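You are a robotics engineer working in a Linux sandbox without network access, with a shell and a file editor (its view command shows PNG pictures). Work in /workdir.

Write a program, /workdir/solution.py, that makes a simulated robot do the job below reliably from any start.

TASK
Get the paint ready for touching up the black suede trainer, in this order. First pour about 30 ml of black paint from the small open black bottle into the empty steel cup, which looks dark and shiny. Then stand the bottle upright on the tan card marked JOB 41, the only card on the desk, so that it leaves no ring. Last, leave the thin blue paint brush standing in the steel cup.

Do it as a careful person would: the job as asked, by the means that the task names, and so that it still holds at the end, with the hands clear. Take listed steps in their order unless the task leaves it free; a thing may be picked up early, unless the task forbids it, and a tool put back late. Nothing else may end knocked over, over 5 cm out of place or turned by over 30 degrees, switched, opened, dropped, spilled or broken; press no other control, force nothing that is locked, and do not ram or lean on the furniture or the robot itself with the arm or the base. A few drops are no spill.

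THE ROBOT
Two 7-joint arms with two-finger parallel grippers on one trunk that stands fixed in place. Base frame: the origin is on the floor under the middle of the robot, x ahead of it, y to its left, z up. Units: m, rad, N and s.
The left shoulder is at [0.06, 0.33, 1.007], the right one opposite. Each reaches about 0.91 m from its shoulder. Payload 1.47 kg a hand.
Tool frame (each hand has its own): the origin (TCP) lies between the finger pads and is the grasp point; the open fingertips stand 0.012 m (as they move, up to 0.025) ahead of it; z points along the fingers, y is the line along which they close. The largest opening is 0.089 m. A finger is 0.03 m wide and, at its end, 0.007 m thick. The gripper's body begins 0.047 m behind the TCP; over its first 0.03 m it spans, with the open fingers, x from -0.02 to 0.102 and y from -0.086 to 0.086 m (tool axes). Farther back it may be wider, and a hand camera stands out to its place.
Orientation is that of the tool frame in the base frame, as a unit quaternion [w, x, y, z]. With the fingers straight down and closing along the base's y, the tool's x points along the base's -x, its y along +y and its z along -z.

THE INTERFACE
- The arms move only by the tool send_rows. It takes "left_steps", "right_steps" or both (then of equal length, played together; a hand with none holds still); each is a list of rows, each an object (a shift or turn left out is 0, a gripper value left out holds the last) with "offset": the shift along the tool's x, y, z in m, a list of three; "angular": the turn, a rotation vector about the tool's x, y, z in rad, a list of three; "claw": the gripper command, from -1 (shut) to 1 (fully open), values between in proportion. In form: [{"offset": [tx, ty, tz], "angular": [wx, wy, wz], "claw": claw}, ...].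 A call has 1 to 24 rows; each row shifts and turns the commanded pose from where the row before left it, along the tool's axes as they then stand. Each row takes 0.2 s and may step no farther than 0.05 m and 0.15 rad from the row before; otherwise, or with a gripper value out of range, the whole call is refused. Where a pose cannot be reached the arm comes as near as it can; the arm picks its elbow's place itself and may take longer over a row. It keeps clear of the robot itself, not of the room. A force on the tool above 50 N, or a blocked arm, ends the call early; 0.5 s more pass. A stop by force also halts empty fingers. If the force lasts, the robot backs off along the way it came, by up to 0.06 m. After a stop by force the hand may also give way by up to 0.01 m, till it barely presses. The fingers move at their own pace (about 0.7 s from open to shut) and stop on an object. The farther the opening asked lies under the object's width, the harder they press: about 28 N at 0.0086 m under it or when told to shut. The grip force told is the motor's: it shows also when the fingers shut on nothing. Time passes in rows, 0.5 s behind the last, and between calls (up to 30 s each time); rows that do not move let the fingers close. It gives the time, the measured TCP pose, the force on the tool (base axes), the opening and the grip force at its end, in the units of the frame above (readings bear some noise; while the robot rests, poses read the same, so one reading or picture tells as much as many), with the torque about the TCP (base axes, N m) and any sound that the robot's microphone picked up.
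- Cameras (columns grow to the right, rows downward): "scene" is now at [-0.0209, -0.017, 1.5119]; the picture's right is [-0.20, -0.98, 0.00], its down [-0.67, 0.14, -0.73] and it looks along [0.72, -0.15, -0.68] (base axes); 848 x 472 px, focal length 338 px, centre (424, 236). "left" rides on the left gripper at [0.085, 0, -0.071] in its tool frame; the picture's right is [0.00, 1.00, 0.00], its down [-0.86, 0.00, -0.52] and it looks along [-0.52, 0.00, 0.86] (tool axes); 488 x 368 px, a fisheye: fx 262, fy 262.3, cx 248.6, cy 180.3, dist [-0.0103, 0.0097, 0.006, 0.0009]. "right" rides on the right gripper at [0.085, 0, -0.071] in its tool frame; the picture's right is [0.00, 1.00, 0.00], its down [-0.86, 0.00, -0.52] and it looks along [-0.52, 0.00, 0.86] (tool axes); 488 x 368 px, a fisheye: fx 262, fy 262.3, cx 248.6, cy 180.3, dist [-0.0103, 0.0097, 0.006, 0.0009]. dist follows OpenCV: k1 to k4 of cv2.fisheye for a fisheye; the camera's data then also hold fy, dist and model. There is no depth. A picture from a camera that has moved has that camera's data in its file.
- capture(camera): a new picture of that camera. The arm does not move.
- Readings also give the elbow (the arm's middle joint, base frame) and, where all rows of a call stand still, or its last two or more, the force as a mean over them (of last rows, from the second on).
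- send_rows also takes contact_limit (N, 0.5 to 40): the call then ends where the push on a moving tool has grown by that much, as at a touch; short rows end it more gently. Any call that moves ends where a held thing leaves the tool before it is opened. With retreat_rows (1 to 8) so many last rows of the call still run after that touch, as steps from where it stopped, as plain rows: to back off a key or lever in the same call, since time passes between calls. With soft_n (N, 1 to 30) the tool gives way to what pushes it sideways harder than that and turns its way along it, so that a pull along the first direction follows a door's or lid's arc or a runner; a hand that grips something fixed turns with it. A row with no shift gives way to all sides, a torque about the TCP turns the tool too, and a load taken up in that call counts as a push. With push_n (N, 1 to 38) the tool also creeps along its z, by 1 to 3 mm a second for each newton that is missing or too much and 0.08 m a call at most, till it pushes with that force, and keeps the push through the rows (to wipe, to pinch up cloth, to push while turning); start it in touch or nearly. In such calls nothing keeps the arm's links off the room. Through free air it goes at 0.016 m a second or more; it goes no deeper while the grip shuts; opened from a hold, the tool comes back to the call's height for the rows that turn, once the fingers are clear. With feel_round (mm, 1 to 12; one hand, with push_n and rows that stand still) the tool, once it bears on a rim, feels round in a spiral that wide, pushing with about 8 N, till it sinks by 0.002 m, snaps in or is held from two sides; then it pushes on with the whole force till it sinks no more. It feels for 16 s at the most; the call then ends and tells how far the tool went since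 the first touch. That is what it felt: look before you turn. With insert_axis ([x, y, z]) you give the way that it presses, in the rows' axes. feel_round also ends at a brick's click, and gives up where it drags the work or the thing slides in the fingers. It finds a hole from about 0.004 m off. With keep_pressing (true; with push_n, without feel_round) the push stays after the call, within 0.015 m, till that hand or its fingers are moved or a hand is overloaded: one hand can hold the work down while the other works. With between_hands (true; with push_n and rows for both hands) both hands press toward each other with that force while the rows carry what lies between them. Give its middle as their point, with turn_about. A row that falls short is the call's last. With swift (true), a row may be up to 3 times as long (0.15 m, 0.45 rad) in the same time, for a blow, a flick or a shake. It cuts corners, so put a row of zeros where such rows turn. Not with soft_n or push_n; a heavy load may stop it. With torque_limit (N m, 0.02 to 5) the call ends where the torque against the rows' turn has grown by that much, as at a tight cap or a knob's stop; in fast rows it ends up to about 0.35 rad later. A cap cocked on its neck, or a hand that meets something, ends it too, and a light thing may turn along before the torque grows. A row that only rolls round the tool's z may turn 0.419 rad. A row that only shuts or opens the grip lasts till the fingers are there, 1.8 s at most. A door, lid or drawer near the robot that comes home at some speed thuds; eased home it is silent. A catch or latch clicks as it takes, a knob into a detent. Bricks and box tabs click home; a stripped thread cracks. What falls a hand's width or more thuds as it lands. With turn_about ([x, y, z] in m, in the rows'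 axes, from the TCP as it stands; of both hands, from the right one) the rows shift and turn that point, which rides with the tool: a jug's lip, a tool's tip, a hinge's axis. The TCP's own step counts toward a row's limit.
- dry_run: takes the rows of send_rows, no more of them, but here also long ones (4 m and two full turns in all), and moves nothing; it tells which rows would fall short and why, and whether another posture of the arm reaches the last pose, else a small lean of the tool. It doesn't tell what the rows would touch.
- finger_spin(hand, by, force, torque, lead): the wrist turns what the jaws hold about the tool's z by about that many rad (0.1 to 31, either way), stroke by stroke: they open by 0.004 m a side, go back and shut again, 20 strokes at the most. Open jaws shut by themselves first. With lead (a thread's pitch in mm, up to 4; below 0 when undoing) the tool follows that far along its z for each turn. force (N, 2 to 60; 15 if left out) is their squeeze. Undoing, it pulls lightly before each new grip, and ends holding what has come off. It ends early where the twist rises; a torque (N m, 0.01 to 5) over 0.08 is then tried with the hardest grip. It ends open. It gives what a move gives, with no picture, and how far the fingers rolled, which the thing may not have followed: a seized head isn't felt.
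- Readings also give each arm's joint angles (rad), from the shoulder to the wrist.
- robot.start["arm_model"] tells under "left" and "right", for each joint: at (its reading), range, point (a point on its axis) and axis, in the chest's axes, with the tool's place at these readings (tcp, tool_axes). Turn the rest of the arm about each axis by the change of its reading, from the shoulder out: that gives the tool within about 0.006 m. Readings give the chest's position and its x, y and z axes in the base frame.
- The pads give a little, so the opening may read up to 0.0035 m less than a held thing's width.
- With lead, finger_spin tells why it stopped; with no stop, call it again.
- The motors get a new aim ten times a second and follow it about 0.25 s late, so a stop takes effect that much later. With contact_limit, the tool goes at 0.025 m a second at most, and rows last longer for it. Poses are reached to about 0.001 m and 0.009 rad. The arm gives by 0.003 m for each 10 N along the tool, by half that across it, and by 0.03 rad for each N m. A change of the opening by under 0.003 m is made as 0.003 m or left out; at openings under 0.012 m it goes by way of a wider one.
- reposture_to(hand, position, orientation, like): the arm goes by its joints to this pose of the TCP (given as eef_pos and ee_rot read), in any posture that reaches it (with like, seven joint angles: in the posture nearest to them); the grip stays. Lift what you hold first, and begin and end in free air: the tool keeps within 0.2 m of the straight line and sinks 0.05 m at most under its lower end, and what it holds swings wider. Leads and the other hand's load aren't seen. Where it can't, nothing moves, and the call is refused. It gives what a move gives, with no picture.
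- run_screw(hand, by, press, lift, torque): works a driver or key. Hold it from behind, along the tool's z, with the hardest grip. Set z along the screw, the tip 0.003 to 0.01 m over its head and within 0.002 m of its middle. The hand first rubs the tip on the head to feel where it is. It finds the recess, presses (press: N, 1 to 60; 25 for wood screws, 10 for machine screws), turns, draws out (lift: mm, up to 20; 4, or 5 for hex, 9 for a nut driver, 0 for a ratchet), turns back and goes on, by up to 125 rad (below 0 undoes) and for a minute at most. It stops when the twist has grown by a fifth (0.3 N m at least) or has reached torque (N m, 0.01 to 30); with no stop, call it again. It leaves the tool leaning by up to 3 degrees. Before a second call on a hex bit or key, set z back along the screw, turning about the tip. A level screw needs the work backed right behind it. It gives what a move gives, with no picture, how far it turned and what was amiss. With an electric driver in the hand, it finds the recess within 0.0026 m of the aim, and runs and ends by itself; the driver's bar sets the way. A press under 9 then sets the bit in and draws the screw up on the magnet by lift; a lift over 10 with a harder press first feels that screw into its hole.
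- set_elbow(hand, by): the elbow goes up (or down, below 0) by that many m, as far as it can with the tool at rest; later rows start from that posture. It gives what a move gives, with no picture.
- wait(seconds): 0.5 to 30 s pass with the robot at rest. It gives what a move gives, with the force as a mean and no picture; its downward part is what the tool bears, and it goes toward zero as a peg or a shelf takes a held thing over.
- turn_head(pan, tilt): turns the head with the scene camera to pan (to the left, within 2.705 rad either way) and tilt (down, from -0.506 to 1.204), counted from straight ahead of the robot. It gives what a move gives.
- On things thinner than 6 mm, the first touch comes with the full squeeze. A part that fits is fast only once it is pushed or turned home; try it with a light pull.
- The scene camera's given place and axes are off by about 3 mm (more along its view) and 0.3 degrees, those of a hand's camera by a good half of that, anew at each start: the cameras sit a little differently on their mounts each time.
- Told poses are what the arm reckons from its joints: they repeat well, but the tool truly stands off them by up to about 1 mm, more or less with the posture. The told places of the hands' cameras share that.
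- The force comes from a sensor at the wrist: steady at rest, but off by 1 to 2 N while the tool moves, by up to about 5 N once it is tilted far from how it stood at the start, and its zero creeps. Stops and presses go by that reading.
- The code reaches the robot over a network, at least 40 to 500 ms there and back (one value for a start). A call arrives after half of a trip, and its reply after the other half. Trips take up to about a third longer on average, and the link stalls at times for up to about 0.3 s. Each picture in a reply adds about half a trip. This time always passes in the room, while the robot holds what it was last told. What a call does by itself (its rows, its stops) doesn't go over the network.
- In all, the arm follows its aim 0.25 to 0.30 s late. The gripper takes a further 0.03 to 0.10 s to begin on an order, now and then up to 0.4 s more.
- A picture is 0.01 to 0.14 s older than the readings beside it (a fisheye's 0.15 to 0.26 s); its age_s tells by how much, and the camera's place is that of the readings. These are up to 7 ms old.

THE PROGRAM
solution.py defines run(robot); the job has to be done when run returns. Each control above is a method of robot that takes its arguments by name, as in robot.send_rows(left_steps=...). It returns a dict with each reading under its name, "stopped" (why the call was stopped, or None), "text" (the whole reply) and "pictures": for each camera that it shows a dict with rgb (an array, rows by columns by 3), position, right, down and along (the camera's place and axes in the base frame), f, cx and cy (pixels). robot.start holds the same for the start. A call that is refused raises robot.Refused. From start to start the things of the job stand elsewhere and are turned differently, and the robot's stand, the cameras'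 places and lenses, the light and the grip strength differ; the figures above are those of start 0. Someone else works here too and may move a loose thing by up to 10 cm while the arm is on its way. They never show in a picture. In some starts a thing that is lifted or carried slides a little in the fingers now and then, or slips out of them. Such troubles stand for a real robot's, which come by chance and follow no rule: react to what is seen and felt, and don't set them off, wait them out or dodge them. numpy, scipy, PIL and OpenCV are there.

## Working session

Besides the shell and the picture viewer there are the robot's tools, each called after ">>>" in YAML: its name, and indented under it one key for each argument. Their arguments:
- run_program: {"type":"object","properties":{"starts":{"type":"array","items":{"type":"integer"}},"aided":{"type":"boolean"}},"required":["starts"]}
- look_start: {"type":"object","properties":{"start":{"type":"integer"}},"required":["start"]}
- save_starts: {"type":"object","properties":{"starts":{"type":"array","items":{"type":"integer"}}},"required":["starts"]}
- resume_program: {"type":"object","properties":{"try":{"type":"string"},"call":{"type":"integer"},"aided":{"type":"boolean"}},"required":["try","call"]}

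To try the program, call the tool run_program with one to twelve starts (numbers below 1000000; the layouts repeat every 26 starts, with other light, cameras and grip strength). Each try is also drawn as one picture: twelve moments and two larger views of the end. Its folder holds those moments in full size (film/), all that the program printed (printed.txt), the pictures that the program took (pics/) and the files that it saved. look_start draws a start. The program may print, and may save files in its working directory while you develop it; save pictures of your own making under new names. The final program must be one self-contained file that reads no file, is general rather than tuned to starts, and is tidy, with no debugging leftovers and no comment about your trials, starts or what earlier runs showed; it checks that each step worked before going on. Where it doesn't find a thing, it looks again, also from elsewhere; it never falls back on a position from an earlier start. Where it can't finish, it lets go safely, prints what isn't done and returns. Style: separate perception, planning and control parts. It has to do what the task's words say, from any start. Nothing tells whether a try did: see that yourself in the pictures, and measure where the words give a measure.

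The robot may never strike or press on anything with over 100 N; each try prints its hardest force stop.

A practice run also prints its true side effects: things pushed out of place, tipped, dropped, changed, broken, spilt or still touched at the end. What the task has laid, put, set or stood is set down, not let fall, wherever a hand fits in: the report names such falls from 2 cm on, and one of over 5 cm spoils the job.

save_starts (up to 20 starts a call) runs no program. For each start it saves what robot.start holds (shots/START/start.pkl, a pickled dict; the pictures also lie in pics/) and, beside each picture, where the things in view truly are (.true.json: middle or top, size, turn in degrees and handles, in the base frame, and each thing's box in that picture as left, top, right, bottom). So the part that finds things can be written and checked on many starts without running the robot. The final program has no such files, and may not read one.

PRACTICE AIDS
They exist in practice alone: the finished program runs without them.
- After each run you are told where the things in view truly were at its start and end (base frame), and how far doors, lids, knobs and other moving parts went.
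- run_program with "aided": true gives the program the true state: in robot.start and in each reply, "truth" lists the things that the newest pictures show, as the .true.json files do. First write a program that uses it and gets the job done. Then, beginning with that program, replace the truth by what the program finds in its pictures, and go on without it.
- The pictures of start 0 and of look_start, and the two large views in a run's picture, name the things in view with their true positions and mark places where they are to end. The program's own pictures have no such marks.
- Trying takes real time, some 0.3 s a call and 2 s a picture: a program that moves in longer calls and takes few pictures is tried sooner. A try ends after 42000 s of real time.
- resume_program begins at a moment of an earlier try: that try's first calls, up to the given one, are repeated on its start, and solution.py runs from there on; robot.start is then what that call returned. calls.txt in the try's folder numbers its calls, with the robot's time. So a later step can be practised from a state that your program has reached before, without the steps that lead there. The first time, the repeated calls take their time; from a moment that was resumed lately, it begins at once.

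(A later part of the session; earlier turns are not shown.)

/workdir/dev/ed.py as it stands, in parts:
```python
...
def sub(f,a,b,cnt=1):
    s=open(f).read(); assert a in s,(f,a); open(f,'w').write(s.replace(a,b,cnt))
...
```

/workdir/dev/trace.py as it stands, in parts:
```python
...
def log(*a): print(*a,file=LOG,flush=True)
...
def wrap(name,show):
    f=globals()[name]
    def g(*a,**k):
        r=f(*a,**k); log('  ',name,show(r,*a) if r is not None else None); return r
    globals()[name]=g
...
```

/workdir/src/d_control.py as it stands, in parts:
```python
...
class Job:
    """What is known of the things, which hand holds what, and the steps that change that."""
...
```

```bash
cd /workdir && cat dev/build.sh dev/trace.py dev/pourdata.py dev/sol.py dev/t26.py dev/ed.py
```

```text
#!/bin/bash
cd /workdir; python3 - "$@" <<'P'
import glob,sys
parts=[open(f).read().strip('\n') for f in sorted(glob.glob('src/*.py'))]+[open(f'dev/{a}.py').read() for a in sys.argv[1:]]
open('solution.py','w').write('\n\n\n'.join(parts)+'\n')
P
python3 -m py_compile solution.py && rm -rf __pycache__; wc -l solution.py
# ---- development only ----
import pickle, traceback, json
LOG=open('log.txt','w')
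def log(*a): print(*a,file=LOG,flush=True)
np.set_printoptions(precision=4,suppress=True,linewidth=200)
NV=[0]; TAG=['']
_call=Hand._call
def call(self,control,**k):
    r=_call(self,control,**k)
    if control!='capture':
        log(f"{r['time_s']:.1f} {self.name[0]} {control} p{self.pose.p} w{self.width:.4f} F{r.get(self.name+'_mean force') or r[self.name+'_wrist_force']} q{np.round(self.state[1],2)}",r['stopped'] or '', *[v for k,v in r.items() if 'sound' in k or 'heard' in k])
        if r['stopped'] and 'as was asked' not in r['stopped']: log('   TEXT',r['text'][:700])
    return r
Hand._call=call
_look=Hand.look
def look(self):
    v=_look(self); import inspect
    who=[f.function for f in inspect.stack()[1:5] if not f.function.startswith(('look_past','<')) and f.function!='look'][0]
    NV[0]+=1; t=self.readings.get('truth') or []
    log(f'  VIEW {NV[0]+2} {self.name} {who} {TAG[0]}',*[f"{x['name']}{x['centre']}t{x.get('tilt')}" for x in t if x['name'] in('black paint bottle','steel cup','paint brush') and who!='survey'])
    META.append(dict(n=NV[0]+2,hand=self.name,who=who,tag=TAG[0],width=self.width,truth=t,t=self.readings['time_s'],held=None if JOB[0].held is None else (JOB[0].held.p,JOB[0].held.R),cup=JOB[0].cup,z=JOB[0].desk and JOB[0].desk.z))
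    return v
META=[]; JOB=[None]
Hand.look=look
_can=Hand.can_follow
def can(self,poses):
    ok=_can(self,poses)
    if not ok: log('  DRY no',self.robot.dry_run(**{f"{self.name}_steps": rows_between([self.pose] + poses)})['text'][:400])
    return ok
Hand.can_follow=can
def wrap(name,show):
    f=globals()[name]
    def g(*a,**k):
        r=f(*a,**k); log('  ',name,show(r,*a) if r is not None else None); return r
    globals()[name]=g
wrap('find_ring',lambda r,*a:r); wrap('find_card',lambda r,*a:r); wrap('find_brush',lambda r,*a:r); wrap('refit_brush',lambda r,*a:r)
wrap('refit_bottle',lambda r,v,h,*a:((r.world(BOTTLE_HEIGHT*UP)*1000).round(1),'tilt',round(float(np.degrees(np.arccos((v.tool.R@r.R)[2,2]))),1),v.tool.world(r.world(0.037*UP))))
wrap('paint_in_cup',lambda r,*a:r); wrap('card_has_moved',lambda r,*a:r)
wrap('ranked',lambda r,*a:(len(r),len(a[0]),round(float(r[0].score),2) if r else None))
_init=Job.__init__
def init(self,robot): _init(self,robot); JOB[0]=self
Job.__init__=init
_ti=Trouble.__init__
def ti(self,*a): _ti(self,*a); log('TROUBLE',*a,[f.name for f in traceback.extract_stack()[-6:-1]])
Trouble.__init__=ti
_run=run
def run(robot):
    try: _run(robot)
    finally:
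        pickle.dump(META,open('meta.pkl','wb'))
        if JOB[0].desk: pickle.dump({k:(v.astype(np.float32) if getattr(v,'dtype',0)==float and v.ndim else v) for k,v in JOB[0].desk.__dict__.items()},open('desk.pkl','wb'))
_lic=Job.look_into_cup
def lic(self,least,most):
    TAG[0]=f'g{len(DIPS)}'
    try: ml=_lic(self,least,most)
    except Trouble as t:
        if 'level' not in str(t): raise
        ml=self.poured
    hand=self.holder; h=heading_of(hand.pose.R[:,2]); TAG[0]+=' high'
    hand.look(); TAG[0]=''
    log('GAUGE',round(ml,1),'range',least,most); print('gauge',round(ml,1),DIPS[-1:] and round(DIPS[-1],1))
    return ml
Job.look_into_cup=lic
DIPS=[]
_tip=Job.tip_bottle
def tip(self,tilt):
    DIPS.append(np.degrees(tilt)); log('DIP',DIPS[-1]); TAG[0]=f'd{len(DIPS)}'; _tip(self,tilt); TAG[0]=''
Job.tip_bottle=tip
_wait=Hand.wait
def wait(self,s):
    _wait(self,s)
    if s==4.0: self.look()
Hand.wait=wait
_trav=Hand.travel
def trav(self,poses,pace,touch=None):
    r=_trav(self,poses,pace,touch)
    import inspect
    if inspect.stack()[1].function in('stand_brush',) or (inspect.stack()[1].function=='pick_brush' and self.load_width): TAG[0]='b'; self.look(); TAG[0]=''
    return r
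Hand.travel=trav
import glob,json,cv2,numpy as np,sys,types
S=types.ModuleType('S'); sys.modules['S']=S
for f in sorted(glob.glob('/workdir/src/*.py')): exec(compile(open(f).read(),f,'exec'),S.__dict__)
M=np.array([[0,1,0],[-0.8562,0,-0.5165],[-0.5165,0,0.8562]])
def load(png,opening=0.0888,extra=[]):
    d=json.load(open(png[:-4]+'.json')); d['rgb']=cv2.imread(png)[...,::-1].copy()
    R=np.array([d['right'],d['down'],d['along']]).T@M; R=S.Rotation.from_matrix(R).as_matrix()
    v=S.View(d,S.Pose(np.array(d['position'])-R@S.CAMERA_AT,R))
    if opening is not None: v=v.without(S.finger_parts(opening)+extra)
    v.name=png; return v
def files(run): return sorted(glob.glob(run+'/pics/*.png'),key=lambda f:(int(f.split('/')[-1].split('_')[0]),f))[3:]
def views(run,**k): return [load(f,**k) for f in files(run)]
np.set_printoptions(precision=4,suppress=True,linewidth=200)
import pickle
def run_views(run,who=None,tag=None,fingers=True):
    "views of a traced run with their notes"
    run=sorted(glob.glob(f'/workdir/runs/{run}*'))[0]; fs=files(run); out=[]
    for m,f in zip(pickle.load(open(run+'/meta.pkl','rb')),fs):
        if (who and m['who'] not in who) or (tag and tag not in m['tag']): continue
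        v=load(f,m['width'] if fingers else None); v.m=m; v.truth={t['name']:t for t in m['truth']}; v.held=m['held'] and S.Pose(*m['held']); out.append(v)
    return out
def run_desk(run):
    D=S.DeskMap.__new__(S.DeskMap); D.__dict__=pickle.load(open(sorted(glob.glob(f'/workdir/runs/{run}*'))[0]+'/desk.pkl','rb')); return D
from t15 import *
def gauge_views(runs):
    for run in runs:
        if run in('012','013'):
            fs=sorted(glob.glob(f'runs/{run}_start0/pics/*right.png'))[-19:]; D=run_desk('011_start0')
            yield run,[(load(fs[i],None),np.array([0.73,-0.335,D.z]),D,f'{i}') for i in(3,4,5,9,10,11,15,16,17)]
        else:
            D=run_desk(run); yield run,[(v,v.m['cup'],D,v.m['tag']) for v in run_views(run,who=['look_into_cup'],fingers=False)]
if __name__=='__main__':
  ims=[];lab=[]
  for run,vs in gauge_views(sys.argv[1:]):
    row=[]
    for v,c0,D,tag in vs:
        cup=S.find_ring(v,S.CUP_RIM,D,c0,0.03)
        if cup is None: continue
        far=S.heading_of(cup-v.eye)
        hs=np.arange(-0.016,0.036,0.00025); rad=np.interp(hs,*S.CUP_INSIDE)+0.0003; a=far+np.linspace(1.0,-1.0,80)
        P=cup+hs[::-1,None,None]*S.UP+rad[::-1,None,None]*S.level(a)[None]
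        im=v.sample(v.rgb,P)[0]; prof=im[:,16:64].mean((1,2))
        im=(255*np.clip(im/255,0,1)**0.55).astype(np.uint8)[...,::-1].copy()
        pl=np.zeros((208,50,3),np.uint8)
        cv2.polylines(pl,[np.c_[prof/prof[:-20].max()*48,np.arange(len(prof))].astype(np.int32)],False,(255,255,255))
        im=np.hstack([im,pl])
        for k in range(23,208,40): im[k,:6]=(0,255,0); im[k,78:84]=(0,255,0)
        ml=S.paint_in_cup(v,cup,-3,60) if len(S.paint_in_cup.__code__.co_varnames[:S.paint_in_cup.__code__.co_argcount])>2 else S.paint_in_cup(v,cup)
        row.append((im,f"{run[-2:]} {tag[:4]} {ml if ml is None else round(ml,1)}"))
    row=(row+[(np.zeros((208,130,3),np.uint8),'')]*12)[:9 if run in('012','013') else 6]; ims+=[r[0] for r in row]; lab+=[r[1] for r in row]
  mont(ims,12,'dev/m.png',1.0,lab)
A,B,C,D=['/workdir/src/'+f for f in('a_head.py','b_perception.py','c_planning.py','d_control.py')]
def sub(f,a,b,cnt=1):
    s=open(f).read(); assert a in s,(f,a); open(f,'w').write(s.replace(a,b,cnt))
def between(f,a,b,new):
    s=open(f).read(); i=s.index(a); j=s.index(b,i) if b else len(s); open(f,'w').write(s[:i]+new+s[j:])
```

```bash
cd /workdir && cat src/c_planning.py; sed -n 205,222p src/b_perception.py
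```

```text
# ======================================================================================
# Planning
# ======================================================================================

LOOK_HEIGHT, OVER_CUP, CARRY_HEIGHT, TRANSIT_HEIGHT = 0.13, 0.16, 0.20, 0.28
BOTTLE_OPENING, BRUSH_OPENING = 0.070, 0.022
POUR_TILTS = np.radians(np.arange(20, 111, 5.0))


class Chain:
    """An arm's joints. The methods take batches of postures or poses."""

    def __init__(self, model, chest):
        self.at = np.array(model["at"])
        self.low, self.high = np.array(model["range"]).T
        self.points = np.array(model["point"]) + chest
        self.axes = unit(model["axis"])
        self.tool = Pose(np.array(model["tcp"]) + chest, Rotation.from_matrix(np.transpose(model["tool_axes"])).as_matrix())
        self.shoulder = self.points[0]
        bends = np.linspace(self.low[3], 1.2, 50)[:, None] * np.eye(7)[3]
        self.low[3] = bends[np.linalg.norm(self.forward(bends)[2][:, 4] - self.shoulder, axis=1).argmax(), 3]

    def forward(self, q):
        """The tool's place and axes, and a point and the axis of each joint."""
        R, shift = np.tile(np.eye(3), (len(q), 1, 1)), np.zeros((len(q), 3))
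        points, axes = np.zeros((2, len(q), 7, 3))
        for j, (point, axis) in enumerate(zip(self.points, self.axes)):
            points[:, j], axes[:, j] = R @ point + shift, R @ axis
            R = R @ turn((q[:, j, None] - self.at[j]) * axis)
            shift = points[:, j] - R @ point
        return R @ self.tool.p + shift, R @ self.tool.R, points, axes

    def approach(self, p, R, q, rounds):
        """Least joint motion toward the poses, as the arm itself goes: joints, miss, joint points."""
        for _ in range(rounds):
            at, axes_now, points, axes = self.forward(q)
            error = np.hstack([p - at, 0.3 * Rotation.from_matrix(R @ axes_now.swapaxes(1, 2)).as_rotvec()])
            moves = np.concatenate([np.cross(axes, at[:, None] - points), 0.3 * axes], 2)
            step = (moves @ np.linalg.solve(moves.swapaxes(1, 2) @ moves + 4e-4 * np.eye(6), error[..., None]))[..., 0]
            step /= np.maximum(1, np.abs(step).max(1, keepdims=True) / 0.3)
            q = np.clip(q + step, self.low + 0.05, self.high - 0.05)
        return q, np.linalg.norm(error, axis=1), points

    def easy_posture(self, p, R):
        """Joints with the elbow up and the wrist little twisted."""
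        q = np.tile([0.0, 0.0, 0.0, 1.8, 0.0, 0.8, 0.0], (len(p), 1))
        q[:, 0] = np.arctan2(*(p - self.shoulder).T[1::-1]) * self.axes[0, 2]
        return self.approach(p, R, q, 50)[0]

    def facing(self, point):
        return heading_of(point - self.shoulder)


def hand_spheres(opening):
    """Spheres (x, y, z, radius in tool axes) that fill the hand."""
    half, tip, span = opening / 2, fingertip_reach(opening), knuckle_span(opening)
    spheres = [(0.092, 0, -0.083, 0.025), (0.06, 0, -0.108, 0.018), (-0.04, 0, -0.1, 0.025), (0, 0, -0.19, 0.045)]
    spheres += product((-0.008, 0.013), (-0.033, 0, 0.033), (-0.067, -0.1, -0.14), [0.022])
    for side in (-1, 1):
        spheres += product((-0.01, 0, 0.01), [side * (half + 0.004)], tip - np.array([0.005, 0.018, 0.032]), [0.005])
        spheres += [(0, side * (half + 0.012), -0.024, 0.014), (0, side * (span - 0.012), -0.052, 0.013)]
    return np.array(spheres, float)


def bottle_spheres(bottle):
    """Spheres that fill the bottle; the pose is that of its foot."""
    rings = [(0.004, BOTTLE_RADIUS), (0.026, BOTTLE_RADIUS), (BOTTLE_SHOULDER, BOTTLE_RADIUS), (BOTTLE_HEIGHT - 0.004, LIP_RADIUS)]
    centres = bottle.world(np.vstack([(radius - 0.004) * circle(12) + height * UP for height, radius in rings]))
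    return np.column_stack([centres, np.full(len(centres), 0.004)])


def brush_spheres(brush):
    centres = brush.at(np.linspace(0, BRUSH_LENGTH, 16)[:, None])
    return np.column_stack([centres, np.full(len(centres), BRUSH_RADIUS)])


class Room:
    """Distances to what stands on the desk and to the things tracked as cylinders."""
    LOWEST = 0.025

    def __init__(self, desk):
        self.desk = desk
        self.standing = {}
        self.distances = None

    def track(self, name, foot, radius, height):
        self.standing[name] = (foot, radius, height)
        if self.desk.erase(foot, radius + 0.02):
            self.distances = None

    def distance(self, points, ignoring):
        desk = self.desk
        if self.distances is None:
            heights = np.arange(desk.LAYERS) * desk.CELL
            solid = (desk.height[..., None] >= heights) & (desk.height[..., None] >= self.LOWEST)
            self.distances = (ndimage.distance_transform_edt(~solid) * desk.CELL).astype(np.float32)
        above = points[..., 2] - desk.z
        layers = np.clip(np.rint(above / desk.CELL), 0, desk.LAYERS - 1).astype(int)
        nearest = self.distances[(*desk.cells(points), layers)] + np.maximum(above - desk.LAYERS * desk.CELL, 0)
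        for name, (foot, radius, height) in self.standing.items():
            if name not in ignoring:
                aside = np.linalg.norm(points[..., :2] - foot[:2], axis=-1) - radius
                nearest = np.minimum(nearest, np.hypot(np.maximum(aside, 0), np.maximum(above - height, 0)))
        return nearest


@dataclass
class Option:
    """One way to do a step: the tool's waypoints, what speaks against it, and how it was rated."""
    poses: list
    cost: float = 0.0
    detail: object = None
    score: float = -np.inf


def fill_in(paths):
    """Places and axes along paths with equally many waypoints, indexed by step and path."""
    p = np.array([[pose.p for pose in path] for path in paths]).swapaxes(0, 1)
    R = np.array([[pose.R for pose in path] for path in paths]).swapaxes(0, 1)
    places, axes = [p[0]], [R[0]]
    for k in range(len(p) - 1):
        shift, twist = p[k + 1] - p[k], Rotation.from_matrix(R[k].swapaxes(1, 2) @ R[k + 1]).as_rotvec()
        steps = int(max(np.linalg.norm(shift, axis=1).max() / 0.02, np.linalg.norm(twist, axis=1).max() / 0.1)) + 1
        for share in np.arange(1, steps + 1) / steps:
            places.append(p[k] + share * shift)
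            axes.append(R[k] @ turn(share * twist))
    return np.array(places), np.array(axes)


def ranked(options, chain, room, spheres, start=None, ignoring=()):
    """The options that the arm can follow without touching anything, the best first.

    start is the tool's pose with the joints; without it the arm begins in an easy posture."""
    places, axes = fill_in([[start[0]] + option.poses if start else option.poses for option in options])
    q = np.tile(start[1], (len(options), 1)) if start else chain.easy_posture(places[0], axes[0])
    radii = np.append(spheres[:, 3], [0.06] * 4)
    bulky = radii > 0.01
    miss, free, clear = [], [], []
    for p, R in zip(places, axes):
        q, error, joints = chain.approach(p, R, q, 4)
        forearm = joints[:, 3, None] + np.linspace(0.4, 1, 4)[:, None] * (joints[:, 4] - joints[:, 3])[:, None]
        centres = np.hstack([p[:, None] + spheres[:, :3] @ R.swapaxes(1, 2), forearm])
        over_desk = (centres[..., 2] - radii)[:, bulky].min(1) - room.desk.z - 0.008
        clear.append(np.minimum((room.distance(centres, ignoring) - radii).min(1), over_desk))
        free.append(np.minimum(q - chain.low, chain.high - q).min(1))
        miss.append(error)
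    miss, free, clear = np.max(miss, 0), np.min(free[1:], 0), np.min(clear[1:], 0)
    swing = Rotation.from_matrix(axes[:-1].reshape(-1, 3, 3).swapaxes(1, 2) @ axes[1:].reshape(-1, 3, 3)).magnitude()
    scores = 3 * np.minimum(clear / 0.025, 1) + 2 * np.minimum(free / 0.5, 1) - 0.2 * swing.reshape(-1, len(options)).sum(0)
    for option, score in zip(options, scores):
        option.score = score - option.cost
    usable = (miss < 0.002) & (free > 0.08) & (clear > -0.003)
    return sorted((option for option, ok in zip(options, usable) if ok), key=lambda option: -option.score)


def fan(chain, point, widest, step=15):
    """Headings about the line from the shoulder to a point, each with the cost of its slant."""
    return [(chain.facing(point) + np.radians(off), 0.4 * (off / 60) ** 2) for off in range(-widest, widest + 1, step)]


def survey_poses(side, sweep):
    """A zigzag of camera places over one half of the space in front; later sweeps lie elsewhere."""
    poses = []
    for step in range(9):
        R = aimed(0.0, np.radians(58 - step - 4 * sweep))
        eye = [0.36 + 0.05 * step, side * (0.24 + 0.11 * (step % 2) + (0, 0.1, -0.06)[sweep]) + 0.04, 1.18 + 0.01 * sweep]
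        poses.append(Pose.holding(CAMERA_AT, eye, R))
    return poses


def rest_pose(side):
    return Pose(np.array([0.38, 0.45 * side, 1.1]), aimed(0.2 * side, np.radians(60)))


def look_options(chain, point, desk, bottle=None, brush=None):
    """Poses from which the hand's camera looks down on a point, past the bottle or brush that it holds."""
    options = []
    shorts = (0.12, 0.17, 0.22, 0.07) if bottle or brush else (0.05, 0.12, 0.0, 0.19)
    height = desk.z + CARRY_HEIGHT + (0.04 if brush else 0.0)
    for (heading, cost), (rank, short) in product(fan(chain, point, 40, 20), enumerate(shorts)):
        for R in [bottle_at(bottle, point, heading).R] if bottle else [aimed(heading, pitch) for pitch in (0.9, 0.6)]:
            pose = Pose(at_height(point - short * level(heading), height), R)
            options.append(Option([pose] if bottle else [pose.raised_to(desk.z + TRANSIT_HEIGHT), pose], cost + 0.5 * rank))
    return options


# ---- The bottle ----

def in_hand(pitch, height):
    """The pose of the bottle's foot in the tool's axes, for a grip at this pitch and height."""
    R = aimed(0.0, pitch).T
    return Pose(-height * R @ UP, R)


def bottle_at(held, foot, heading):
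    """The tool's pose that stands the held bottle upright there, the fingers along heading."""
    axis = held.R[:, 2]
    ahead = unit(UP - axis * axis[2])
    R = np.column_stack([level(heading), np.cross(UP, level(heading)), UP]) @ np.array([ahead, np.cross(axis, ahead), axis])
    return Pose.holding(held.p, foot, R)


def standing_at(held, foot, heading):
    """As bottle_at, but with the bottle leaning forward where the wrist would else come down on the desk."""
    R = bottle_at(held, foot, heading).R
    lean = max(np.radians(26) + np.arcsin(R[2, 2]), 0.0)
    return Pose.holding(held.p, foot + BOTTLE_RADIUS * np.sin(lean) * UP, turn(lean * np.cross(UP, level(heading))) @ R)


def righted(tool, held):
    """The tool's pose, turned the shortest way until the held bottle is upright."""
    axis = tool.R @ held.R[:, 2]
    return Pose(tool.p, turn(np.arccos(np.clip(axis[2], -1, 1)) * unit(np.cross(axis, UP))) @ tool.R)


def bottle_pick_options(chain, foot, pitch_costs, height):
    """Straight down on the bottle from above; the last waypoint is the grip."""
    options = []
    for (heading, cost), (pitch, pitch_cost) in product(fan(chain, foot, 75), pitch_costs.items()):
        grip = Pose(foot + height * UP, aimed(heading, pitch))
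        options.append(Option([grip.raised_to(foot[2] + TRANSIT_HEIGHT), grip], cost + pitch_cost))
    return options


def bottle_stand_options(chain, held, spot, leeway=np.zeros(3)):
    """Straight down on the spot, or up to the leeway to either side of it; the detail is that shift."""
    options = []
    for (heading, cost), share in product(fan(chain, spot, 70, 7), (0, -0.5, 0.5, -1, 1) if leeway.any() else [0]):
        down = standing_at(held, spot + share * leeway, heading)
        options.append(Option([down.raised_to(spot[2] + CARRY_HEIGHT), down], cost + 0.8 * abs(share), share * leeway))
    return options


def free_spots(room, chains, avoiding):
    """Bare places well inside the desk's top that these arms reach with ease, the best first."""
    desk = room.desk
    spots = desk.grid[ndimage.distance_transform_edt(desk.top) * desk.CELL > 0.045]
    rough = ndimage.uniform_filter(desk.height, 13)[desk.cells(spots)]
    clear = room.distance(spots, ignoring=["bottle"])
    for point, radius in avoiding:
        clear = np.minimum(clear, np.linalg.norm(spots - point, axis=1) - radius)
    merit = np.minimum(clear, 0.085) - 2 * np.maximum(rough - 0.004, 0)
    for chain in chains:
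        reach = np.linalg.norm(spots[:, :2] - chain.shoulder[:2], axis=1)
        merit -= 0.01 * reach + 0.4 * np.maximum(reach - 0.7, 0) + 0.4 * np.maximum(0.38 - reach, 0)
    merit[clear < BOTTLE_RADIUS + 0.008] = -np.inf
    while np.isfinite(merit).any():
        best = spots[merit.argmax()]
        merit[np.linalg.norm(spots - best, axis=1) < 0.03] = -np.inf
        yield best


def gauge_options(chain, held, cup):
    """The upright bottle low beside the cup, so that the camera sees down the cup's far wall."""
    options = []
    for heading, cost in fan(chain, cup, 90):
        pose = bottle_at(held, cup - 0.07 * level(heading) + 0.058 * UP, heading)
        options.append(Option([pose.raised_to(cup[2] + OVER_CUP), pose], cost, heading))
    return options


def tilt_to_keep(ml):
    return float(np.interp(-ml, [-bottle_keeps(tilt) for tilt in POUR_TILTS], POUR_TILTS))


class Pour:
    """Tipping the held bottle over the cup, with the lip as low as the hand and the bottle allow."""
    SHORT = 0.002

    def __init__(self, held, cup, heading, toward):
        self.cup, self.heading, self.toward = cup, heading, toward
        self.upright = bottle_at(held, cup, heading).R
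        self.lip = held.p + self.upright.T @ (BOTTLE_HEIGHT * UP + LIP_RADIUS * level(toward))
        spheres = np.vstack([hand_spheres(2 * BOTTLE_RADIUS), bottle_spheres(held)])
        around = (spheres[:, :3] - self.lip) @ self._axes(POUR_TILTS[:, None]).swapaxes(1, 2) - self.SHORT * level(toward)
        reach = spheres[:, 3] + np.interp(POUR_TILTS, np.radians([30, 60]), [0.02, 0.01])[:, None]
        aside = np.maximum(np.linalg.norm(around[..., :2], axis=2) - CUP_RADIUS, 0)
        needed = np.where(aside < reach, np.sqrt(np.maximum(reach ** 2 - aside ** 2, 0)) - around[..., 2], 0)
        self.rises = ndimage.maximum_filter1d(needed.max(1), 3)

    def _axes(self, tilt):
        return turn(tilt * np.cross(UP, level(self.toward))) @ self.upright

    def at(self, tilt):
        rise = CUP_HEIGHT + np.interp(tilt, POUR_TILTS, self.rises)
        return Pose.holding(self.lip, self.cup + rise * UP - self.SHORT * level(self.toward), self._axes(tilt))

    def between(self, first, last):
        return [self.at(tilt) for tilt in np.linspace(first, last, int(abs(last - first) / 0.08) + 2)]


def pour_options(chain, held, cup, tilt):
    """Ways to tip the bottle that far, forward or to a side; the detail is the Pour."""
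    options = []
    for (heading, cost), aside in product(fan(chain, cup, 90), np.radians(range(-90, 91, 15))):
        pour = Pour(held, cup, heading, heading + aside)
        fall = pour.rises[POUR_TILTS > np.radians(62)].mean()
        options.append(Option(pour.between(POUR_TILTS[0], tilt), 0.5 * cost + 50 * fall + 0.6 * abs(aside), pour))
    return options


# ---- The brush ----

BRUSH_GRIP, BRUSH_HOVER, BRUSH_LEAN = 0.065, 0.17, np.radians(14)


def brush_grip(brush, lean, roll):
    """The fingertips about the lying brush's handle, the camera at its end."""
    R = aimed(heading_of(-brush.way), np.pi / 2 - lean) @ turn([roll, 0, 0])
    return Pose.holding(PINCH_AT, brush.at(BRUSH_GRIP), R)


def brush_at(held, tip, way, facing):
    """The tool's pose that gives the held brush this tip and way, the fingers as near along facing as can be."""
    def frame(first, second):
        second = unit(second - first * (second @ first))
        return np.column_stack([first, second, np.cross(first, second)])

    return Pose.holding(held.at(BRUSH_LENGTH), tip, frame(way, facing) @ frame(held.way, UP).T)


def brush_cup_options(chain, held, cup):
    """The held brush, leaning away from the hand, bristles first: high up, over the rim, inside, on the floor."""
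    options = []
    for heading, cost in fan(chain, cup, 90):
        ahead = level(heading)
        down = -np.cos(BRUSH_LEAN) * UP - np.sin(BRUSH_LEAN) * ahead
        tips = [(CUP_HEIGHT + 0.025) * UP, (CUP_HEIGHT - 0.01) * UP - 0.002 * ahead, (CUP_FLOOR - 0.004) * UP - 0.009 * ahead]
        poses = [brush_at(held, cup + tip, down, ahead) for tip in tips]
        options.append(Option([poses[0].raised_to(cup[2] + TRANSIT_HEIGHT)] + poses, cost))
    return options


def brush_pick_options(chain, brush, cup):
    """From above the brush down to its grip, up again and on into the cup; the detail is the grip's slant."""
    options = []
    for lean, roll in product(np.radians([-14, -7, 0, 7, 14]), np.radians([-4, 0, 4])):
        grip = brush_grip(brush, lean, roll)
        above = grip.raised_to(cup[2] + BRUSH_HOVER)
        poses = [above.raised_to(cup[2] + 0.24).shifted(-0.04 * level(chain.facing(grip.p))), above, grip, above]
        for onward in brush_cup_options(chain, brush.seen_from(grip), cup)[::2]:
            options.append(Option(poses + onward.poses, onward.cost + 3 * abs(lean) + 12 * abs(roll), (lean, roll)))
    return options


def brush_back_options(held, brush):
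    """The held brush back to where it lay."""
    down = brush_at(held, brush.at(BRUSH_LENGTH), brush.way, -UP)
    return [Option([down.shifted(height * UP), down.shifted(0.1 * UP), down]) for height in (BRUSH_HOVER, 0.24)]

# ---- The cup's rim and the bottle's mouth ----

@dataclass(frozen=True)
class Ring:
    """A round opening, with the score from which it counts as found.

    likeness(at, width) tells from -1 to 1 how much spots look like its edge;
    at(d) gives the shade and the blueness d farther out, and width is that of the picture's blur."""
    radius: float
    height: float
    likeness: Callable
    sure: float


def bright_line(at, width):
    inner, middle, outer = at(-width)[0], at(0.0)[0], at(width)[0]
    return np.tanh((middle - 0.65 * np.maximum(inner, outer) - 0.35 * np.minimum(inner, outer)) / 0.15)
```

```bash
cd /workdir && sed -n 1,330p src/d_control.py
```

```text
# ======================================================================================
# Control: one hand
# ======================================================================================

FREE, CARRY, GENTLE, POURING, FEELING = (0.04, 0.12), (0.022, 0.08), (0.01, 0.05), (0.004, 0.018), (0.0015, 0.02)


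class Slipped(Trouble):
    """What a hand held has left it."""


def paced(poses, pace):
    """The path cut into calls, each a list of poses one row apart, eased at both ends.

    pace is the longest shift and turn of a row."""
    lengths = [max(np.linalg.norm(b.p - a.p) / pace[0], np.linalg.norm(a.turn_to(b)) / pace[1], 1e-6)
               for a, b in zip(poses, poses[1:])]
    marks = np.concatenate([[0], np.cumsum(lengths)])
    calls = int(np.ceil(marks[-1] / 20))
    rows = int(np.ceil(marks[-1] / calls)) + 3
    weights = np.minimum(np.minimum(np.arange(rows) + 1, rows - np.arange(rows)), 4)
    for call in range(calls):
        along = np.interp((call + np.cumsum(weights) / weights.sum()) * marks[-1] / calls, marks, np.arange(len(marks)))
        legs = np.minimum(along.astype(int), len(lengths) - 1)
        yield [poses[leg].toward(poses[leg + 1], at - leg) for leg, at in zip(legs, along)]


def rows_between(poses):
    return [{"offset": a.local(b.p).tolist(), "angular": a.turn_to(b).tolist()} for a, b in zip(poses, poses[1:])]


class Hand:
    """One arm with its gripper and camera. Both hands share the newest readings."""

    def __init__(self, robot, name, readings):
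        self.robot, self.name, self.readings = robot, name, readings
        self.chain = Chain(readings["arm_model"][name], np.array(readings["chest position"]))
        self.load_width = None

    def _reading(self, what):
        return np.array(self.readings[f"{self.name}_{what}"], float)

    @property
    def pose(self):
        return Pose(self._reading("eef_pos"), Rotation.from_quat(np.roll(self._reading("ee_rot"), -1)).as_matrix())

    @property
    def state(self):
        return self.pose, self._reading("joint angles")

    @property
    def width(self):
        return float(self._reading("gripper_width"))

    def _call(self, control, **arguments):
        try:
            reply = getattr(self.robot, control)(**arguments)
        except self.robot.Refused as refusal:
            raise Trouble(f"the robot refused {control}: {refusal}") from None
        self.readings.update(reply)
        return reply

    def _send(self, rows, **options):
        return self._call("send_rows", **{f"{self.name}_steps": rows}, **options)["stopped"]

    def _check_load(self):
        if self.load_width is not None and self.width < 0.5 * self.load_width:
            self.load_width = None
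            raise Slipped(f"the {self.name} hand lost what it held")

    def can_follow(self, poses):
        reply = self.robot.dry_run(**{f"{self.name}_steps": rows_between([self.pose] + poses)})
        return "every row is in reach" in reply

    def travel(self, poses, pace, touch=None):
        """Go through the poses; with touch (N), end at a contact and tell whether there was one."""
        for leg in paced([self.pose] + poses, pace):
            stopped = self._send(rows_between([self.pose] + leg), **({"contact_limit": touch} if touch else {}))
            if stopped and self.load_width is not None:
                self.wait(0.8)
            self._check_load()
            if stopped and touch:
                return True
            if stopped:
                raise Trouble(f"the {self.name} hand was stopped: {stopped}")
        if np.linalg.norm(self.pose.p - poses[-1].p) > 0.01:
            raise Trouble(f"the {self.name} hand fell short of its aim")
        return False

    def reposture(self, pose):
        """Swing the empty hand through free air to a pose, in an easy posture."""
        self._call("reposture_to", hand=self.name, position=pose.p.tolist(),
                   orientation=np.roll(Rotation.from_matrix(pose.R).as_quat(), 1).tolist(),
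                   like=self.chain.easy_posture(pose.p[None], pose.R[None])[0].tolist())

    def open_to(self, opening):
        self.load_width = None
        self._send([{"claw": min(2 * opening / FULL_OPENING - 1, 1.0)}])

    def grip(self, narrowest, widest):
        """Shut the fingers; tells whether they stopped on something that wide."""
        self._send([{"claw": -1.0}])
        self.load_width = self.width if narrowest < self.width < widest else None
        return self.load_width is not None

    def wait(self, seconds):
        self._call("wait", seconds=seconds)
        self._check_load()

    def look(self):
        return View(self._call("capture", camera=self.name)["pictures"][self.name], self.pose)

    def look_past_fingers(self, *others):
        return self.look().without(finger_parts(self.width) + list(others))


# ======================================================================================
# Control: the job
# ======================================================================================

TRIES = 4
GRIP_HEIGHT = 0.036
FETCH_PITCHES = {np.radians(pitch): abs(pitch - 44) / 20 for pitch in (33, 40, 47, 54)}
POUR_PITCHES = {np.radians(pitch): abs(pitch - 42) / 8 for pitch in (37, 42, 47)}
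SAFE_TILT, FULLEST_ML, DRAINING = np.radians(42), 70.0, 0.85


class Job:
    """What is known of the things, which hand holds what, and the steps that change that."""

    def __init__(self, robot):
        readings = dict(robot.start)
        self.hands = [Hand(robot, name, readings) for name in SIDES]
        self.desk = self.room = self.card = self.brush = self.bottle = self.cup = None
        self.lost, self.refuted = {"bottle", "cup", "card", "brush"}, []
        self.holder = self.held = self.gripped = self.pinched = None
        self.poured, self.left_at_most, self.wet = 0.0, FULLEST_ML, False

    # ---- Shared moves ----

    def spheres(self, hand, opening=None):
        """Spheres that fill the hand and what it holds."""
        spheres = hand_spheres(hand.width if opening is None else opening)
        if hand is not self.holder:
            return spheres
        return np.vstack([spheres, bottle_spheres(self.held) if self.held else brush_spheres(self.pinched)])

    def plan(self, hand, options, opening=None, ignoring=()):
        """The best option that the arm confirms it can follow from where it stands."""
        ignoring = [*ignoring, "bottle"] if self.held else ignoring
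        for option in ranked(options, hand.chain, self.room, self.spheres(hand, opening), hand.state, ignoring)[:6]:
            if hand.can_follow(option.poses):
                return option
        raise Trouble(f"the {hand.name} hand has no clear way")

    def rest(self, hand):
        """Take the empty hand up and out of the way."""
        home = rest_pose(SIDES[hand.name])
        if np.linalg.norm(hand.pose.p - home.p) > 0.02:
            up = hand.pose.raised_to(self.desk.z + 0.24)
            back = Pose(at_height(hand.chain.shoulder + 0.42 * level(hand.chain.facing(up.p)), home.p[2]), up.R)
            hand.travel([up], FREE)
            hand.travel([back], FREE)
            hand.reposture(home)

    def nearest_hand(self, *points):
        return min(self.hands, key=lambda hand: max(gap(hand.chain.shoulder, point) for point in points))

    def look_around_load(self, hand):
        return hand.look_past_fingers(*([bottle_outline(self.held)] if self.held else []))

    # ---- Finding things ----

    def note_bottle(self, foot):
        self.bottle = foot
        self.room.track("bottle", foot, BOTTLE_RADIUS, BOTTLE_HEIGHT)

    def note_cup(self, foot):
        self.cup = foot
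        self.room.track("cup", foot, CUP_RADIUS, CUP_HEIGHT)

    def likeliest(self, views, ring, least):
        """The foot under the best such ring, if can be at a place that no near look has ruled out; or None."""
        sightings = [(all(gap(centre, place) > 0.02 for place in self.refuted), score, centre)
                     for centre, score in search_ring(views, ring, self.desk) if score > least]
        return at_height(max(sightings, key=lambda sighting: sighting[:2])[2], self.desk.z) if sightings else None

    def survey(self):
        """Map the desk with both empty hands' cameras, from more places until no thing is missing."""
        views = []
        for sweep in range(3):
            for hand in self.hands:
                poses = survey_poses(SIDES[hand.name], sweep)
                hand.open_to(FULL_OPENING)
                hand.reposture(poses[0])
                views.append(hand.look_past_fingers())
                for pose in poses[1:]:
                    hand.travel([pose], FREE)
                    views.append(hand.look_past_fingers())
                hand.travel([rest_pose(SIDES[hand.name])], FREE)
            self.desk = DeskMap(views)
            self.room = Room(self.desk)
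            found = {"bottle": self.likeliest(views, MOUTH_EDGE, 0.45), "cup": self.likeliest(views, CUP_RIM, 0.35),
                     "card": find_card(views, self.desk), "brush": find_brush(views, self.desk.z + 0.01)}
            for name in [name for name in self.lost if found[name] is not None]:
                setattr(self, name, found[name])
                self.lost.remove(name)
            if not self.lost:
                self.note_bottle(self.bottle)
                self.note_cup(self.cup)
                return
        raise Trouble("not found: " + ", ".join(sorted(self.lost)))

    def sight(self, hand, name, near, find):
        """What find makes of a picture of the place, taken from somewhere else each time it makes nothing of it."""
        options = look_options(hand.chain, near, self.desk, self.held, self.pinched)
        for _ in range(TRIES):
            option = self.plan(hand, options)
            hand.travel(option.poses, CARRY if hand is self.holder else FREE)
            found = find(self.look_around_load(hand))
            if found is not None:
                return found
            options = [other for other in options if gap(other.poses[-1].p, option.poses[-1].p) > 0.04]
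        self.lost.add(name)
        self.refuted.append(near)
        raise Trouble(f"the {name} was not found")

    def sight_bottle(self, hand):
        self.note_bottle(self.sight(hand, "bottle", self.bottle, lambda view: find_ring(view, BOTTLE_MOUTH, self.desk, self.bottle)))

    def sight_cup(self, hand):
        self.note_cup(self.sight(hand, "cup", self.cup, lambda view: find_ring(view, CUP_RIM, self.desk, self.cup)))

    # ---- Moving the bottle ----

    def pick_bottle(self, hand, pitch_costs):
        """Take the bottle from above and lift it clear of the desk."""
        hand.open_to(BOTTLE_OPENING)
        for _ in range(TRIES):
            options = bottle_pick_options(hand.chain, self.bottle, pitch_costs, GRIP_HEIGHT)
            above, grip = self.plan(hand, options, ignoring=["bottle"]).poses
            hand.travel([above], FREE)
            hand.travel([grip.raised_to(self.desk.z + LOOK_HEIGHT)], CARRY)
            foot = find_ring(hand.look_past_fingers(), BOTTLE_MOUTH, self.desk, self.bottle)
            if foot is None:
                hand.travel([above], FREE)
                self.sight_bottle(hand)
                continue
            self.note_bottle(foot)
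            if gap(foot, grip.p) < 0.015 and self.grip_bottle(hand, Pose(foot + GRIP_HEIGHT * UP, grip.R)):
                return
            hand.travel([hand.pose.raised_to(above.p[2])], CARRY)
        self.lost.add("bottle")
        raise Trouble("the bottle could not be gripped")

    def grip_bottle(self, hand, grip):
        """Come down around the bottle, and if it is still there, grip and lift it; tells whether it did."""
        hand.travel([grip.raised_to(self.desk.z + LOOK_HEIGHT - 0.01)], GENTLE)
        if hand.travel([grip], GENTLE, touch=4.0):
            return False
        expected = Pose(hand.pose.local(self.bottle), hand.pose.R.T)
        if refit_bottle(hand.look(), expected, np.inf) is None or not hand.grip(0.042, 0.052):
            hand.open_to(BOTTLE_OPENING)
            return False
        self.holder = hand
        self.held = self.gripped = refit_bottle(hand.look(), expected, np.inf) or expected
        hand.travel([grip.shifted(0.015 * UP)], FEELING)
        hand.travel([grip.raised_to(self.desk.z + CARRY_HEIGHT)], GENTLE)
        return True

    def check_grip(self, view=None):
        """See how the bottle sits in the fingers now; tells how far its mouth has slid since the last look."""
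        before, self.held = self.held, refit_bottle(view or self.holder.look(), self.held) or self.held
        return mouth_shift(before, self.held)

    def plan_to_stand(self, spot, leeway=np.zeros(3)):
        return self.plan(self.holder, bottle_stand_options(self.holder.chain, self.held, spot, leeway))

    def lower_bottle(self, down):
        """Stand the bottle on what lies under it, by touch, and take the hand up."""
        hand = self.holder
        hand.travel([down.shifted(0.04 * UP)], GENTLE)
        if hand.travel([down.shifted(0.012 * UP)], GENTLE, touch=3.0):
            hand.travel([hand.pose.shifted(0.008 * UP)], GENTLE)
        if not hand.travel([down.shifted(-0.015 * UP)], FEELING, touch=2.5) or hand.pose.p[2] > down.p[2] + 0.02:
            raise Trouble("the bottle did not come down on the desk")
        self.note_bottle(at_height(hand.pose.world(self.held.p), self.desk.z))
        hand.open_to(BOTTLE_OPENING)
        self.holder = self.held = None
        hand.travel([hand.pose.raised_to(self.desk.z + LOOK_HEIGHT)], GENTLE)

    def park_bottle(self, taker):
        """Stand the held bottle on a bare spot from which that hand can take it."""
        giver = self.holder
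        rated = []
        for spot in islice(free_spots(self.room, [giver.chain, taker.chain], [(self.card.centre, 0.06)]), 8):
            putting = ranked(bottle_stand_options(giver.chain, self.held, spot), giver.chain, self.room,
                             self.spheres(giver, BOTTLE_OPENING), giver.state, ["bottle"])
            taking = ranked(bottle_pick_options(taker.chain, spot, POUR_PITCHES, GRIP_HEIGHT), taker.chain, self.room,
                            hand_spheres(BOTTLE_OPENING), None, ["bottle"])
            if putting and taking:
                rated.append((min(putting[0].score, taking[0].score) - 0.15 * len(rated), spot))
        if not rated:
            raise Trouble("there is no free spot for the bottle")
        spot = max(rated, key=lambda entry: entry[0])[1]
        giver.travel(self.plan_to_stand(spot).poses[:1], CARRY)
        self.check_grip()
        above, down = self.plan_to_stand(spot).poses
        giver.travel([above], CARRY)
        self.lower_bottle(down)

    def set_bottle_aside(self):
        """Free the hand; a bottle that has been poured from goes on the card, as it may leave a ring."""
        if self.wet and "card" not in self.lost:
            self.stand_on_card()
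        else:
            self.park_bottle(self.nearest_hand(self.cup, self.card.centre))

    def pour_pitches(self, hand):
        """The grip's pitches from which this hand can both pour and reach the card, with their costs."""
        costs = {}
        for pitch, cost in POUR_PITCHES.items():
            held = in_hand(pitch, GRIP_HEIGHT)
            spheres = np.vstack([hand_spheres(2 * BOTTLE_RADIUS), bottle_spheres(held)])
            steps = [(pour_options(hand.chain, held, self.cup, np.radians(98)), ["bottle", "cup"]),
                     (bottle_stand_options(hand.chain, held, self.card.centre, self.card.leeway()), ["bottle"])]
            bests = [ranked(options, hand.chain, self.room, spheres, None, ignoring) for options, ignoring in steps]
            costs[pitch] = cost - sum(0.5 * best[0].score if best else -3.0 for best in bests)
        return costs
```

```bash
cd /workdir && sed -n 331,600p src/d_control.py
```

```text
    def hold_bottle(self):
        """Get the bottle into the hand that reaches the cup and the card, if need be by way of the other."""
        pourer = self.nearest_hand(self.cup, self.card.centre)
        other = next(hand for hand in self.hands if hand is not pourer)
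        if self.holder is None and gap(pourer.chain.shoulder, self.bottle) > max(gap(other.chain.shoulder, self.bottle), 0.65):
            self.pick_bottle(other, FETCH_PITCHES)
        if self.holder is other:
            self.park_bottle(pourer)
        if self.holder is None:
            self.rest(other)
            self.pick_bottle(pourer, self.pour_pitches(pourer))
        return pourer

    # ---- Step 1: pouring ----

    def view_into_cup(self, shunned):
        """A picture down the cup's far wall, and its heading, which is none of those shunned."""
        hand = self.holder
        option = self.plan(hand, [option for option in gauge_options(hand.chain, self.held, self.cup)
                                  if all(abs(option.detail - heading) > 0.2 for heading in shunned)])
        hand.travel(option.poses[:1], CARRY)
        hand.travel(option.poses[1:], GENTLE)
        hand.wait(1.5)
        view = hand.look()
        hand.travel(option.poses[:1], GENTLE)
        return view, option.detail

    def read_level(self, most):
        """The ml in the cup; a reading that does not fit what was poured needs a second one that agrees."""
        headings, readings = [], []
        for _ in range(TRIES):
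            view, heading = self.view_into_cup(headings)
            self.check_grip(view)
            cup = find_ring(view, CUP_RIM, self.desk, self.cup, 0.03)
            if cup is None:
                self.sight_cup(self.holder)
                continue
            self.note_cup(cup)
            headings.append(heading)
            ml = paint_in_cup(view, cup) if self.wet else 0.0
            if ml is not None:
                if self.poured - 3 < ml < most + 3 or any(abs(ml - other) < 4 for other in readings):
                    return ml
                readings.append(ml)
        raise Trouble("the paint's level in the cup does not show")

    def plan_pour(self, tilt):
        """The best way to tip the bottle that far, or else nearly; and how far that is."""
        hand = self.holder
        for reachable in tilt - np.radians([0, 4]):
            with suppress(Trouble):
                return self.plan(hand, pour_options(hand.chain, self.held, self.cup, reachable), ignoring=["cup"]).detail, reachable
        raise Trouble("there is no clear way to tip the bottle")

    def tip_bottle(self, tilt, wary):
        """Tip the bottle over the cup, let the paint run and tip it back; tells whether it did.

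        If wary, it turns back before any paint flows where the cup or the grip has shifted."""
        hand = self.holder
        pour, tilt = self.plan_pour(tilt)
        hand.travel([pour.at(POUR_TILTS[0])], CARRY)
        hand.travel(pour.between(POUR_TILTS[0], SAFE_TILT), GENTLE)
        view = hand.look()
        held, cup = refit_bottle(view, self.held) or self.held, find_ring(view, CUP_RIM, self.desk, self.cup, 0.03)
        steady = np.linalg.norm(held.turn_to(self.held)) < 0.06 and cup is not None and gap(cup, self.cup) < 0.008
        if steady or not wary:
            onset = max(min(tilt_to_keep(self.left_at_most) - 0.12, tilt), SAFE_TILT)
            self.wet, self.left_at_most = True, bottle_keeps(tilt)
            hand.travel(pour.between(SAFE_TILT, onset), GENTLE)
            hand.travel(pour.between(onset, tilt), POURING)
            hand.wait(4.0)
            hand.travel(pour.between(tilt, tilt - 0.25), GENTLE)
            hand.wait(1.5)
            hand.travel(pour.between(tilt - 0.25, SAFE_TILT), GENTLE)
        hand.travel(pour.between(SAFE_TILT, POUR_TILTS[0]), GENTLE)
        return steady or not wary

    def pour(self):
        """Pour in portions that stop short of the amount, reading the cup's level after each."""
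        self.sight_cup(self.hold_bottle())
        most, regrips, halts = FULLEST_ML, 0, 0
        for rounds_left in range(3 * TRIES, -1, -1):
            before = self.held
            self.poured = most = self.read_level(most)
            missing = WANTED_ML - self.poured
            emptied = self.left_at_most < 1.0 or not rounds_left
            if missing < (5.0 if emptied else 1.5):
                print(f"About {self.poured:.0f} ml are in the cup.")
                return
            if emptied:
                break
            if mouth_shift(self.gripped, self.held) > (0.022 if self.wet else 0.006) and regrips < 2:
                regrips += 1
                self.set_bottle_aside()
                self.sight_cup(self.hold_bottle())
                continue
            portion = missing / DRAINING if self.wet else missing
            if self.wet and mouth_shift(before, self.held) > 0.003:
                portion = max(portion - 4.0, 0.3 * portion)
            if self.tip_bottle(tilt_to_keep(self.left_at_most - portion), wary=halts < 2):
                most, halts = most + portion + 4.0, 0
            else:
                halts += 1
        raise Trouble(f"only {self.poured:.0f} ml are in the cup")

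    # ---- Step 2: the card ----

    def stand_on_card(self):
        for _ in range(TRIES):
            hand = self.hold_bottle()
            near = self.card.centre
            self.card = self.sight(hand, "card", near, lambda view: find_card([view], self.desk, near))
            self.check_grip()
            option = self.plan_to_stand(self.card.centre, self.card.leeway())
            above, down = option.poses
            hand.travel([above], CARRY)
            hand.travel([down.shifted(0.04 * UP)], GENTLE)
            view = hand.look()
            self.check_grip(view)
            if card_has_moved(view.without(finger_parts(hand.width) + [bottle_outline(self.held)]), self.card):
                hand.travel([above], CARRY)
                continue
            self.lower_bottle(standing_at(self.held, self.card.centre + option.detail, heading_of(down.R[:, 2])))
            foot = find_ring(hand.look_past_fingers(), BOTTLE_MOUTH, self.desk, self.bottle)
            if foot is None:
                hand.travel([above], CARRY)
                self.sight_bottle(hand)
            else:
                self.note_bottle(foot)
            if self.card.margin(self.bottle) > BOTTLE_RADIUS:
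                self.rest(hand)
                return
        raise Trouble("the bottle does not stand on the card")

    # ---- Step 3: the brush ----

    def pick_brush(self):
        """Take the brush with the hand that can best bring it on to the cup."""
        def rating(hand):
            options = ranked(brush_pick_options(hand.chain, self.brush, self.cup), hand.chain, self.room,
                             hand_spheres(BRUSH_OPENING), hand.state)
            return options[0].score if options else -np.inf

        hand = max(self.hands, key=rating)
        for _ in range(TRIES):
            self.brush = self.sight(hand, "brush", self.brush.at(BRUSH_LENGTH / 2), lambda view: find_brush([view], self.brush.butt[2]))
            option = self.plan(hand, brush_pick_options(hand.chain, self.brush, self.cup), BRUSH_OPENING)
            hand.travel(option.poses[:2], FREE)
            hand.open_to(0.04)
            blocked = hand.travel([option.poses[2].shifted(0.04 * UP)], GENTLE, touch=4.0)
            brush = None if blocked else refit_brush(hand.look_past_fingers(), self.brush)
            pinched = brush is not None and self.pinch_brush(hand, brush, brush_grip(brush, *option.detail))
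            hand.travel([option.poses[1]], CARRY)
            if pinched:
                return
        self.lost.add("brush")
        raise Trouble("the brush could not be gripped")

    def pinch_brush(self, hand, brush, grip):
        """Feel for what the brush lies on, pinch its handle there and ease it up; tells whether it did."""
        hand.open_to(BRUSH_OPENING)
        hand.travel([grip.shifted(0.03 * UP), grip.shifted(0.012 * UP)], GENTLE, touch=3.0)
        hand.travel([grip.shifted(-0.012 * UP)], FEELING, touch=1.5)
        hand.travel([hand.pose.shifted(0.0005 * UP)], FEELING)
        if not hand.grip(0.0015, 0.011):
            hand.open_to(BRUSH_OPENING)
            return False
        way = unit(brush.seen_from(grip).way * [1, 0, 1])
        self.holder, self.brush, self.pinched = hand, brush, Brush(PINCH_AT - BRUSH_GRIP * way, way)
        hand.travel([hand.pose.shifted(0.02 * UP)], GENTLE)
        return True

    def check_pinch(self):
        """See how the brush sits in the fingers now; tells how far its tip has swung since the last look."""
        before, self.pinched = self.pinched, pinched_brush(self.holder.look()) or self.pinched
        return abs(self.pinched.at(BRUSH_LENGTH)[2] - before.at(BRUSH_LENGTH)[2])

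    def release_brush(self):
        hand = self.holder
        hand.open_to(0.03)
        self.holder = self.pinched = None
        hand.travel([hand.pose.shifted(0.06 * (0.3 * UP - hand.pose.R[:, 2]))], GENTLE)
        hand.travel([hand.pose.raised_to(self.desk.z + TRANSIT_HEIGHT)], CARRY)

    def lay_brush_back(self):
        poses = self.plan(self.holder, brush_back_options(self.pinched, self.brush)).poses
        self.holder.travel(poses[:2], CARRY)
        self.holder.travel([poses[2].shifted(-0.012 * UP)], GENTLE, touch=2.0)
        self.release_brush()

    def stand_brush(self):
        def standing(view):
            cup = find_ring(view, CUP_RIM, self.desk, self.cup)
            return cup if cup is not None and brush_stands_in(view, cup) else None

        if self.holder is None:
            self.pick_brush()
        hand = self.holder
        self.check_pinch()
        self.sight_cup(hand)
        for _ in range(TRIES):
            poses = self.plan(hand, brush_cup_options(hand.chain, self.pinched, self.cup), ignoring=["cup"]).poses
            hand.travel(poses[:1], CARRY)
            hand.travel(poses[1:2], CARRY)
            if self.check_pinch() < 0.006:
                break
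        hand.travel(poses[2:], GENTLE, touch=2.0)
        if hand.pose.world(self.pinched.at(BRUSH_LENGTH))[2] > self.desk.z + 0.03:
            raise Trouble("the brush did not go down into the cup")
        self.release_brush()
        hand.open_to(BOTTLE_OPENING)
        if standing(hand.look_past_fingers()) is None:
            self.sight(hand, "brush", self.cup - 0.05 * level(hand.chain.facing(self.cup)), standing)
        self.rest(hand)

    # ---- Going on after trouble ----

    def withdraw(self):
        """Take the hands up into free air, a held bottle upright."""
        for hand in sorted(self.hands, key=lambda hand: hand is not self.holder) if self.desk else []:
            pose = hand.pose.raised_to(self.desk.z + TRANSIT_HEIGHT)
            hand.travel([righted(pose, self.held) if hand is self.holder and self.held else pose], GENTLE)

    def clear_hands(self):
        if self.held:
            self.set_bottle_aside()
        elif self.pinched:
            self.lay_brush_back()
        for hand in self.hands if self.desk else []:
            self.rest(hand)

    def goes_through(self, *actions):
        """Do the actions in turn; tells whether all went well."""
        try:
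            for action in actions:
                action()
            return True
        except Trouble as trouble:
            print(f"Trouble: {trouble}.")
            if isinstance(trouble, Slipped):
                self.lost.add("bottle" if self.held else "brush")
                self.holder = self.held = self.pinched = None
            return False

    def attempt(self, step):
        """Do a step. After trouble try again as things are held, and then with free hands and a new survey."""
        for failures in range(TRIES):
            actions = [self.withdraw] if failures else []
            if self.lost or failures > (1 if self.holder else 0):
                actions += [self.clear_hands, self.survey]
            if self.goes_through(*actions, step):
                return True
        return False


def run(robot):
    job = Job(robot)
    steps = {"pour the paint into the cup": job.pour,
             "stand the bottle on the card": job.stand_on_card,
             "stand the brush in the cup": job.stand_brush}
    for done, step in enumerate(steps.values()):
        if not job.attempt(step):
            if not any(job.goes_through(job.withdraw, job.clear_hands) for _ in range(2)):
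                print("The hands could not be cleared safely.")
            print("Not done: " + "; ".join(list(steps)[done:]) + ".")
            return
    print("Done.")
```

```bash
cd /workdir && python3 - <<'P'
import sys; sys.path.insert(0,'dev')
from ed import *
sub('dev/trace.py',"wrap('ranked'","wrap('pinched_brush',lambda r,*a:(r.butt,round(float(np.degrees(np.arcsin(r.way[2]))),1))); wrap('brush_stands_in',lambda r,*a:r)\nwrap('ranked'")
sub('dev/trace.py',"_init=Job.__init__","""_rl=Job.read_level
def rl(self,most):
    ml=_rl(self,most); log('GAUGE',round(ml,1),'most',round(most,1)); print('gauge',round(ml,1),'t',round(self.hands[0].readings['time_s'])); return ml
Job.read_level=rl
_tb=Job.tip_bottle
def tb(self,tilt,wary):
    log('DIP',round(np.degrees(tilt),1)); r=_tb(self,tilt,wary); print('dip',round(np.degrees(tilt),1),r); return r
Job.tip_bottle=tb
_init=Job.__init__""")
sub('dev/t26.py',"who=['look_into_cup']","who=['look_into_cup','view_into_cup']")
P
dev/build.sh trace
```

```text
1663 solution.py
```

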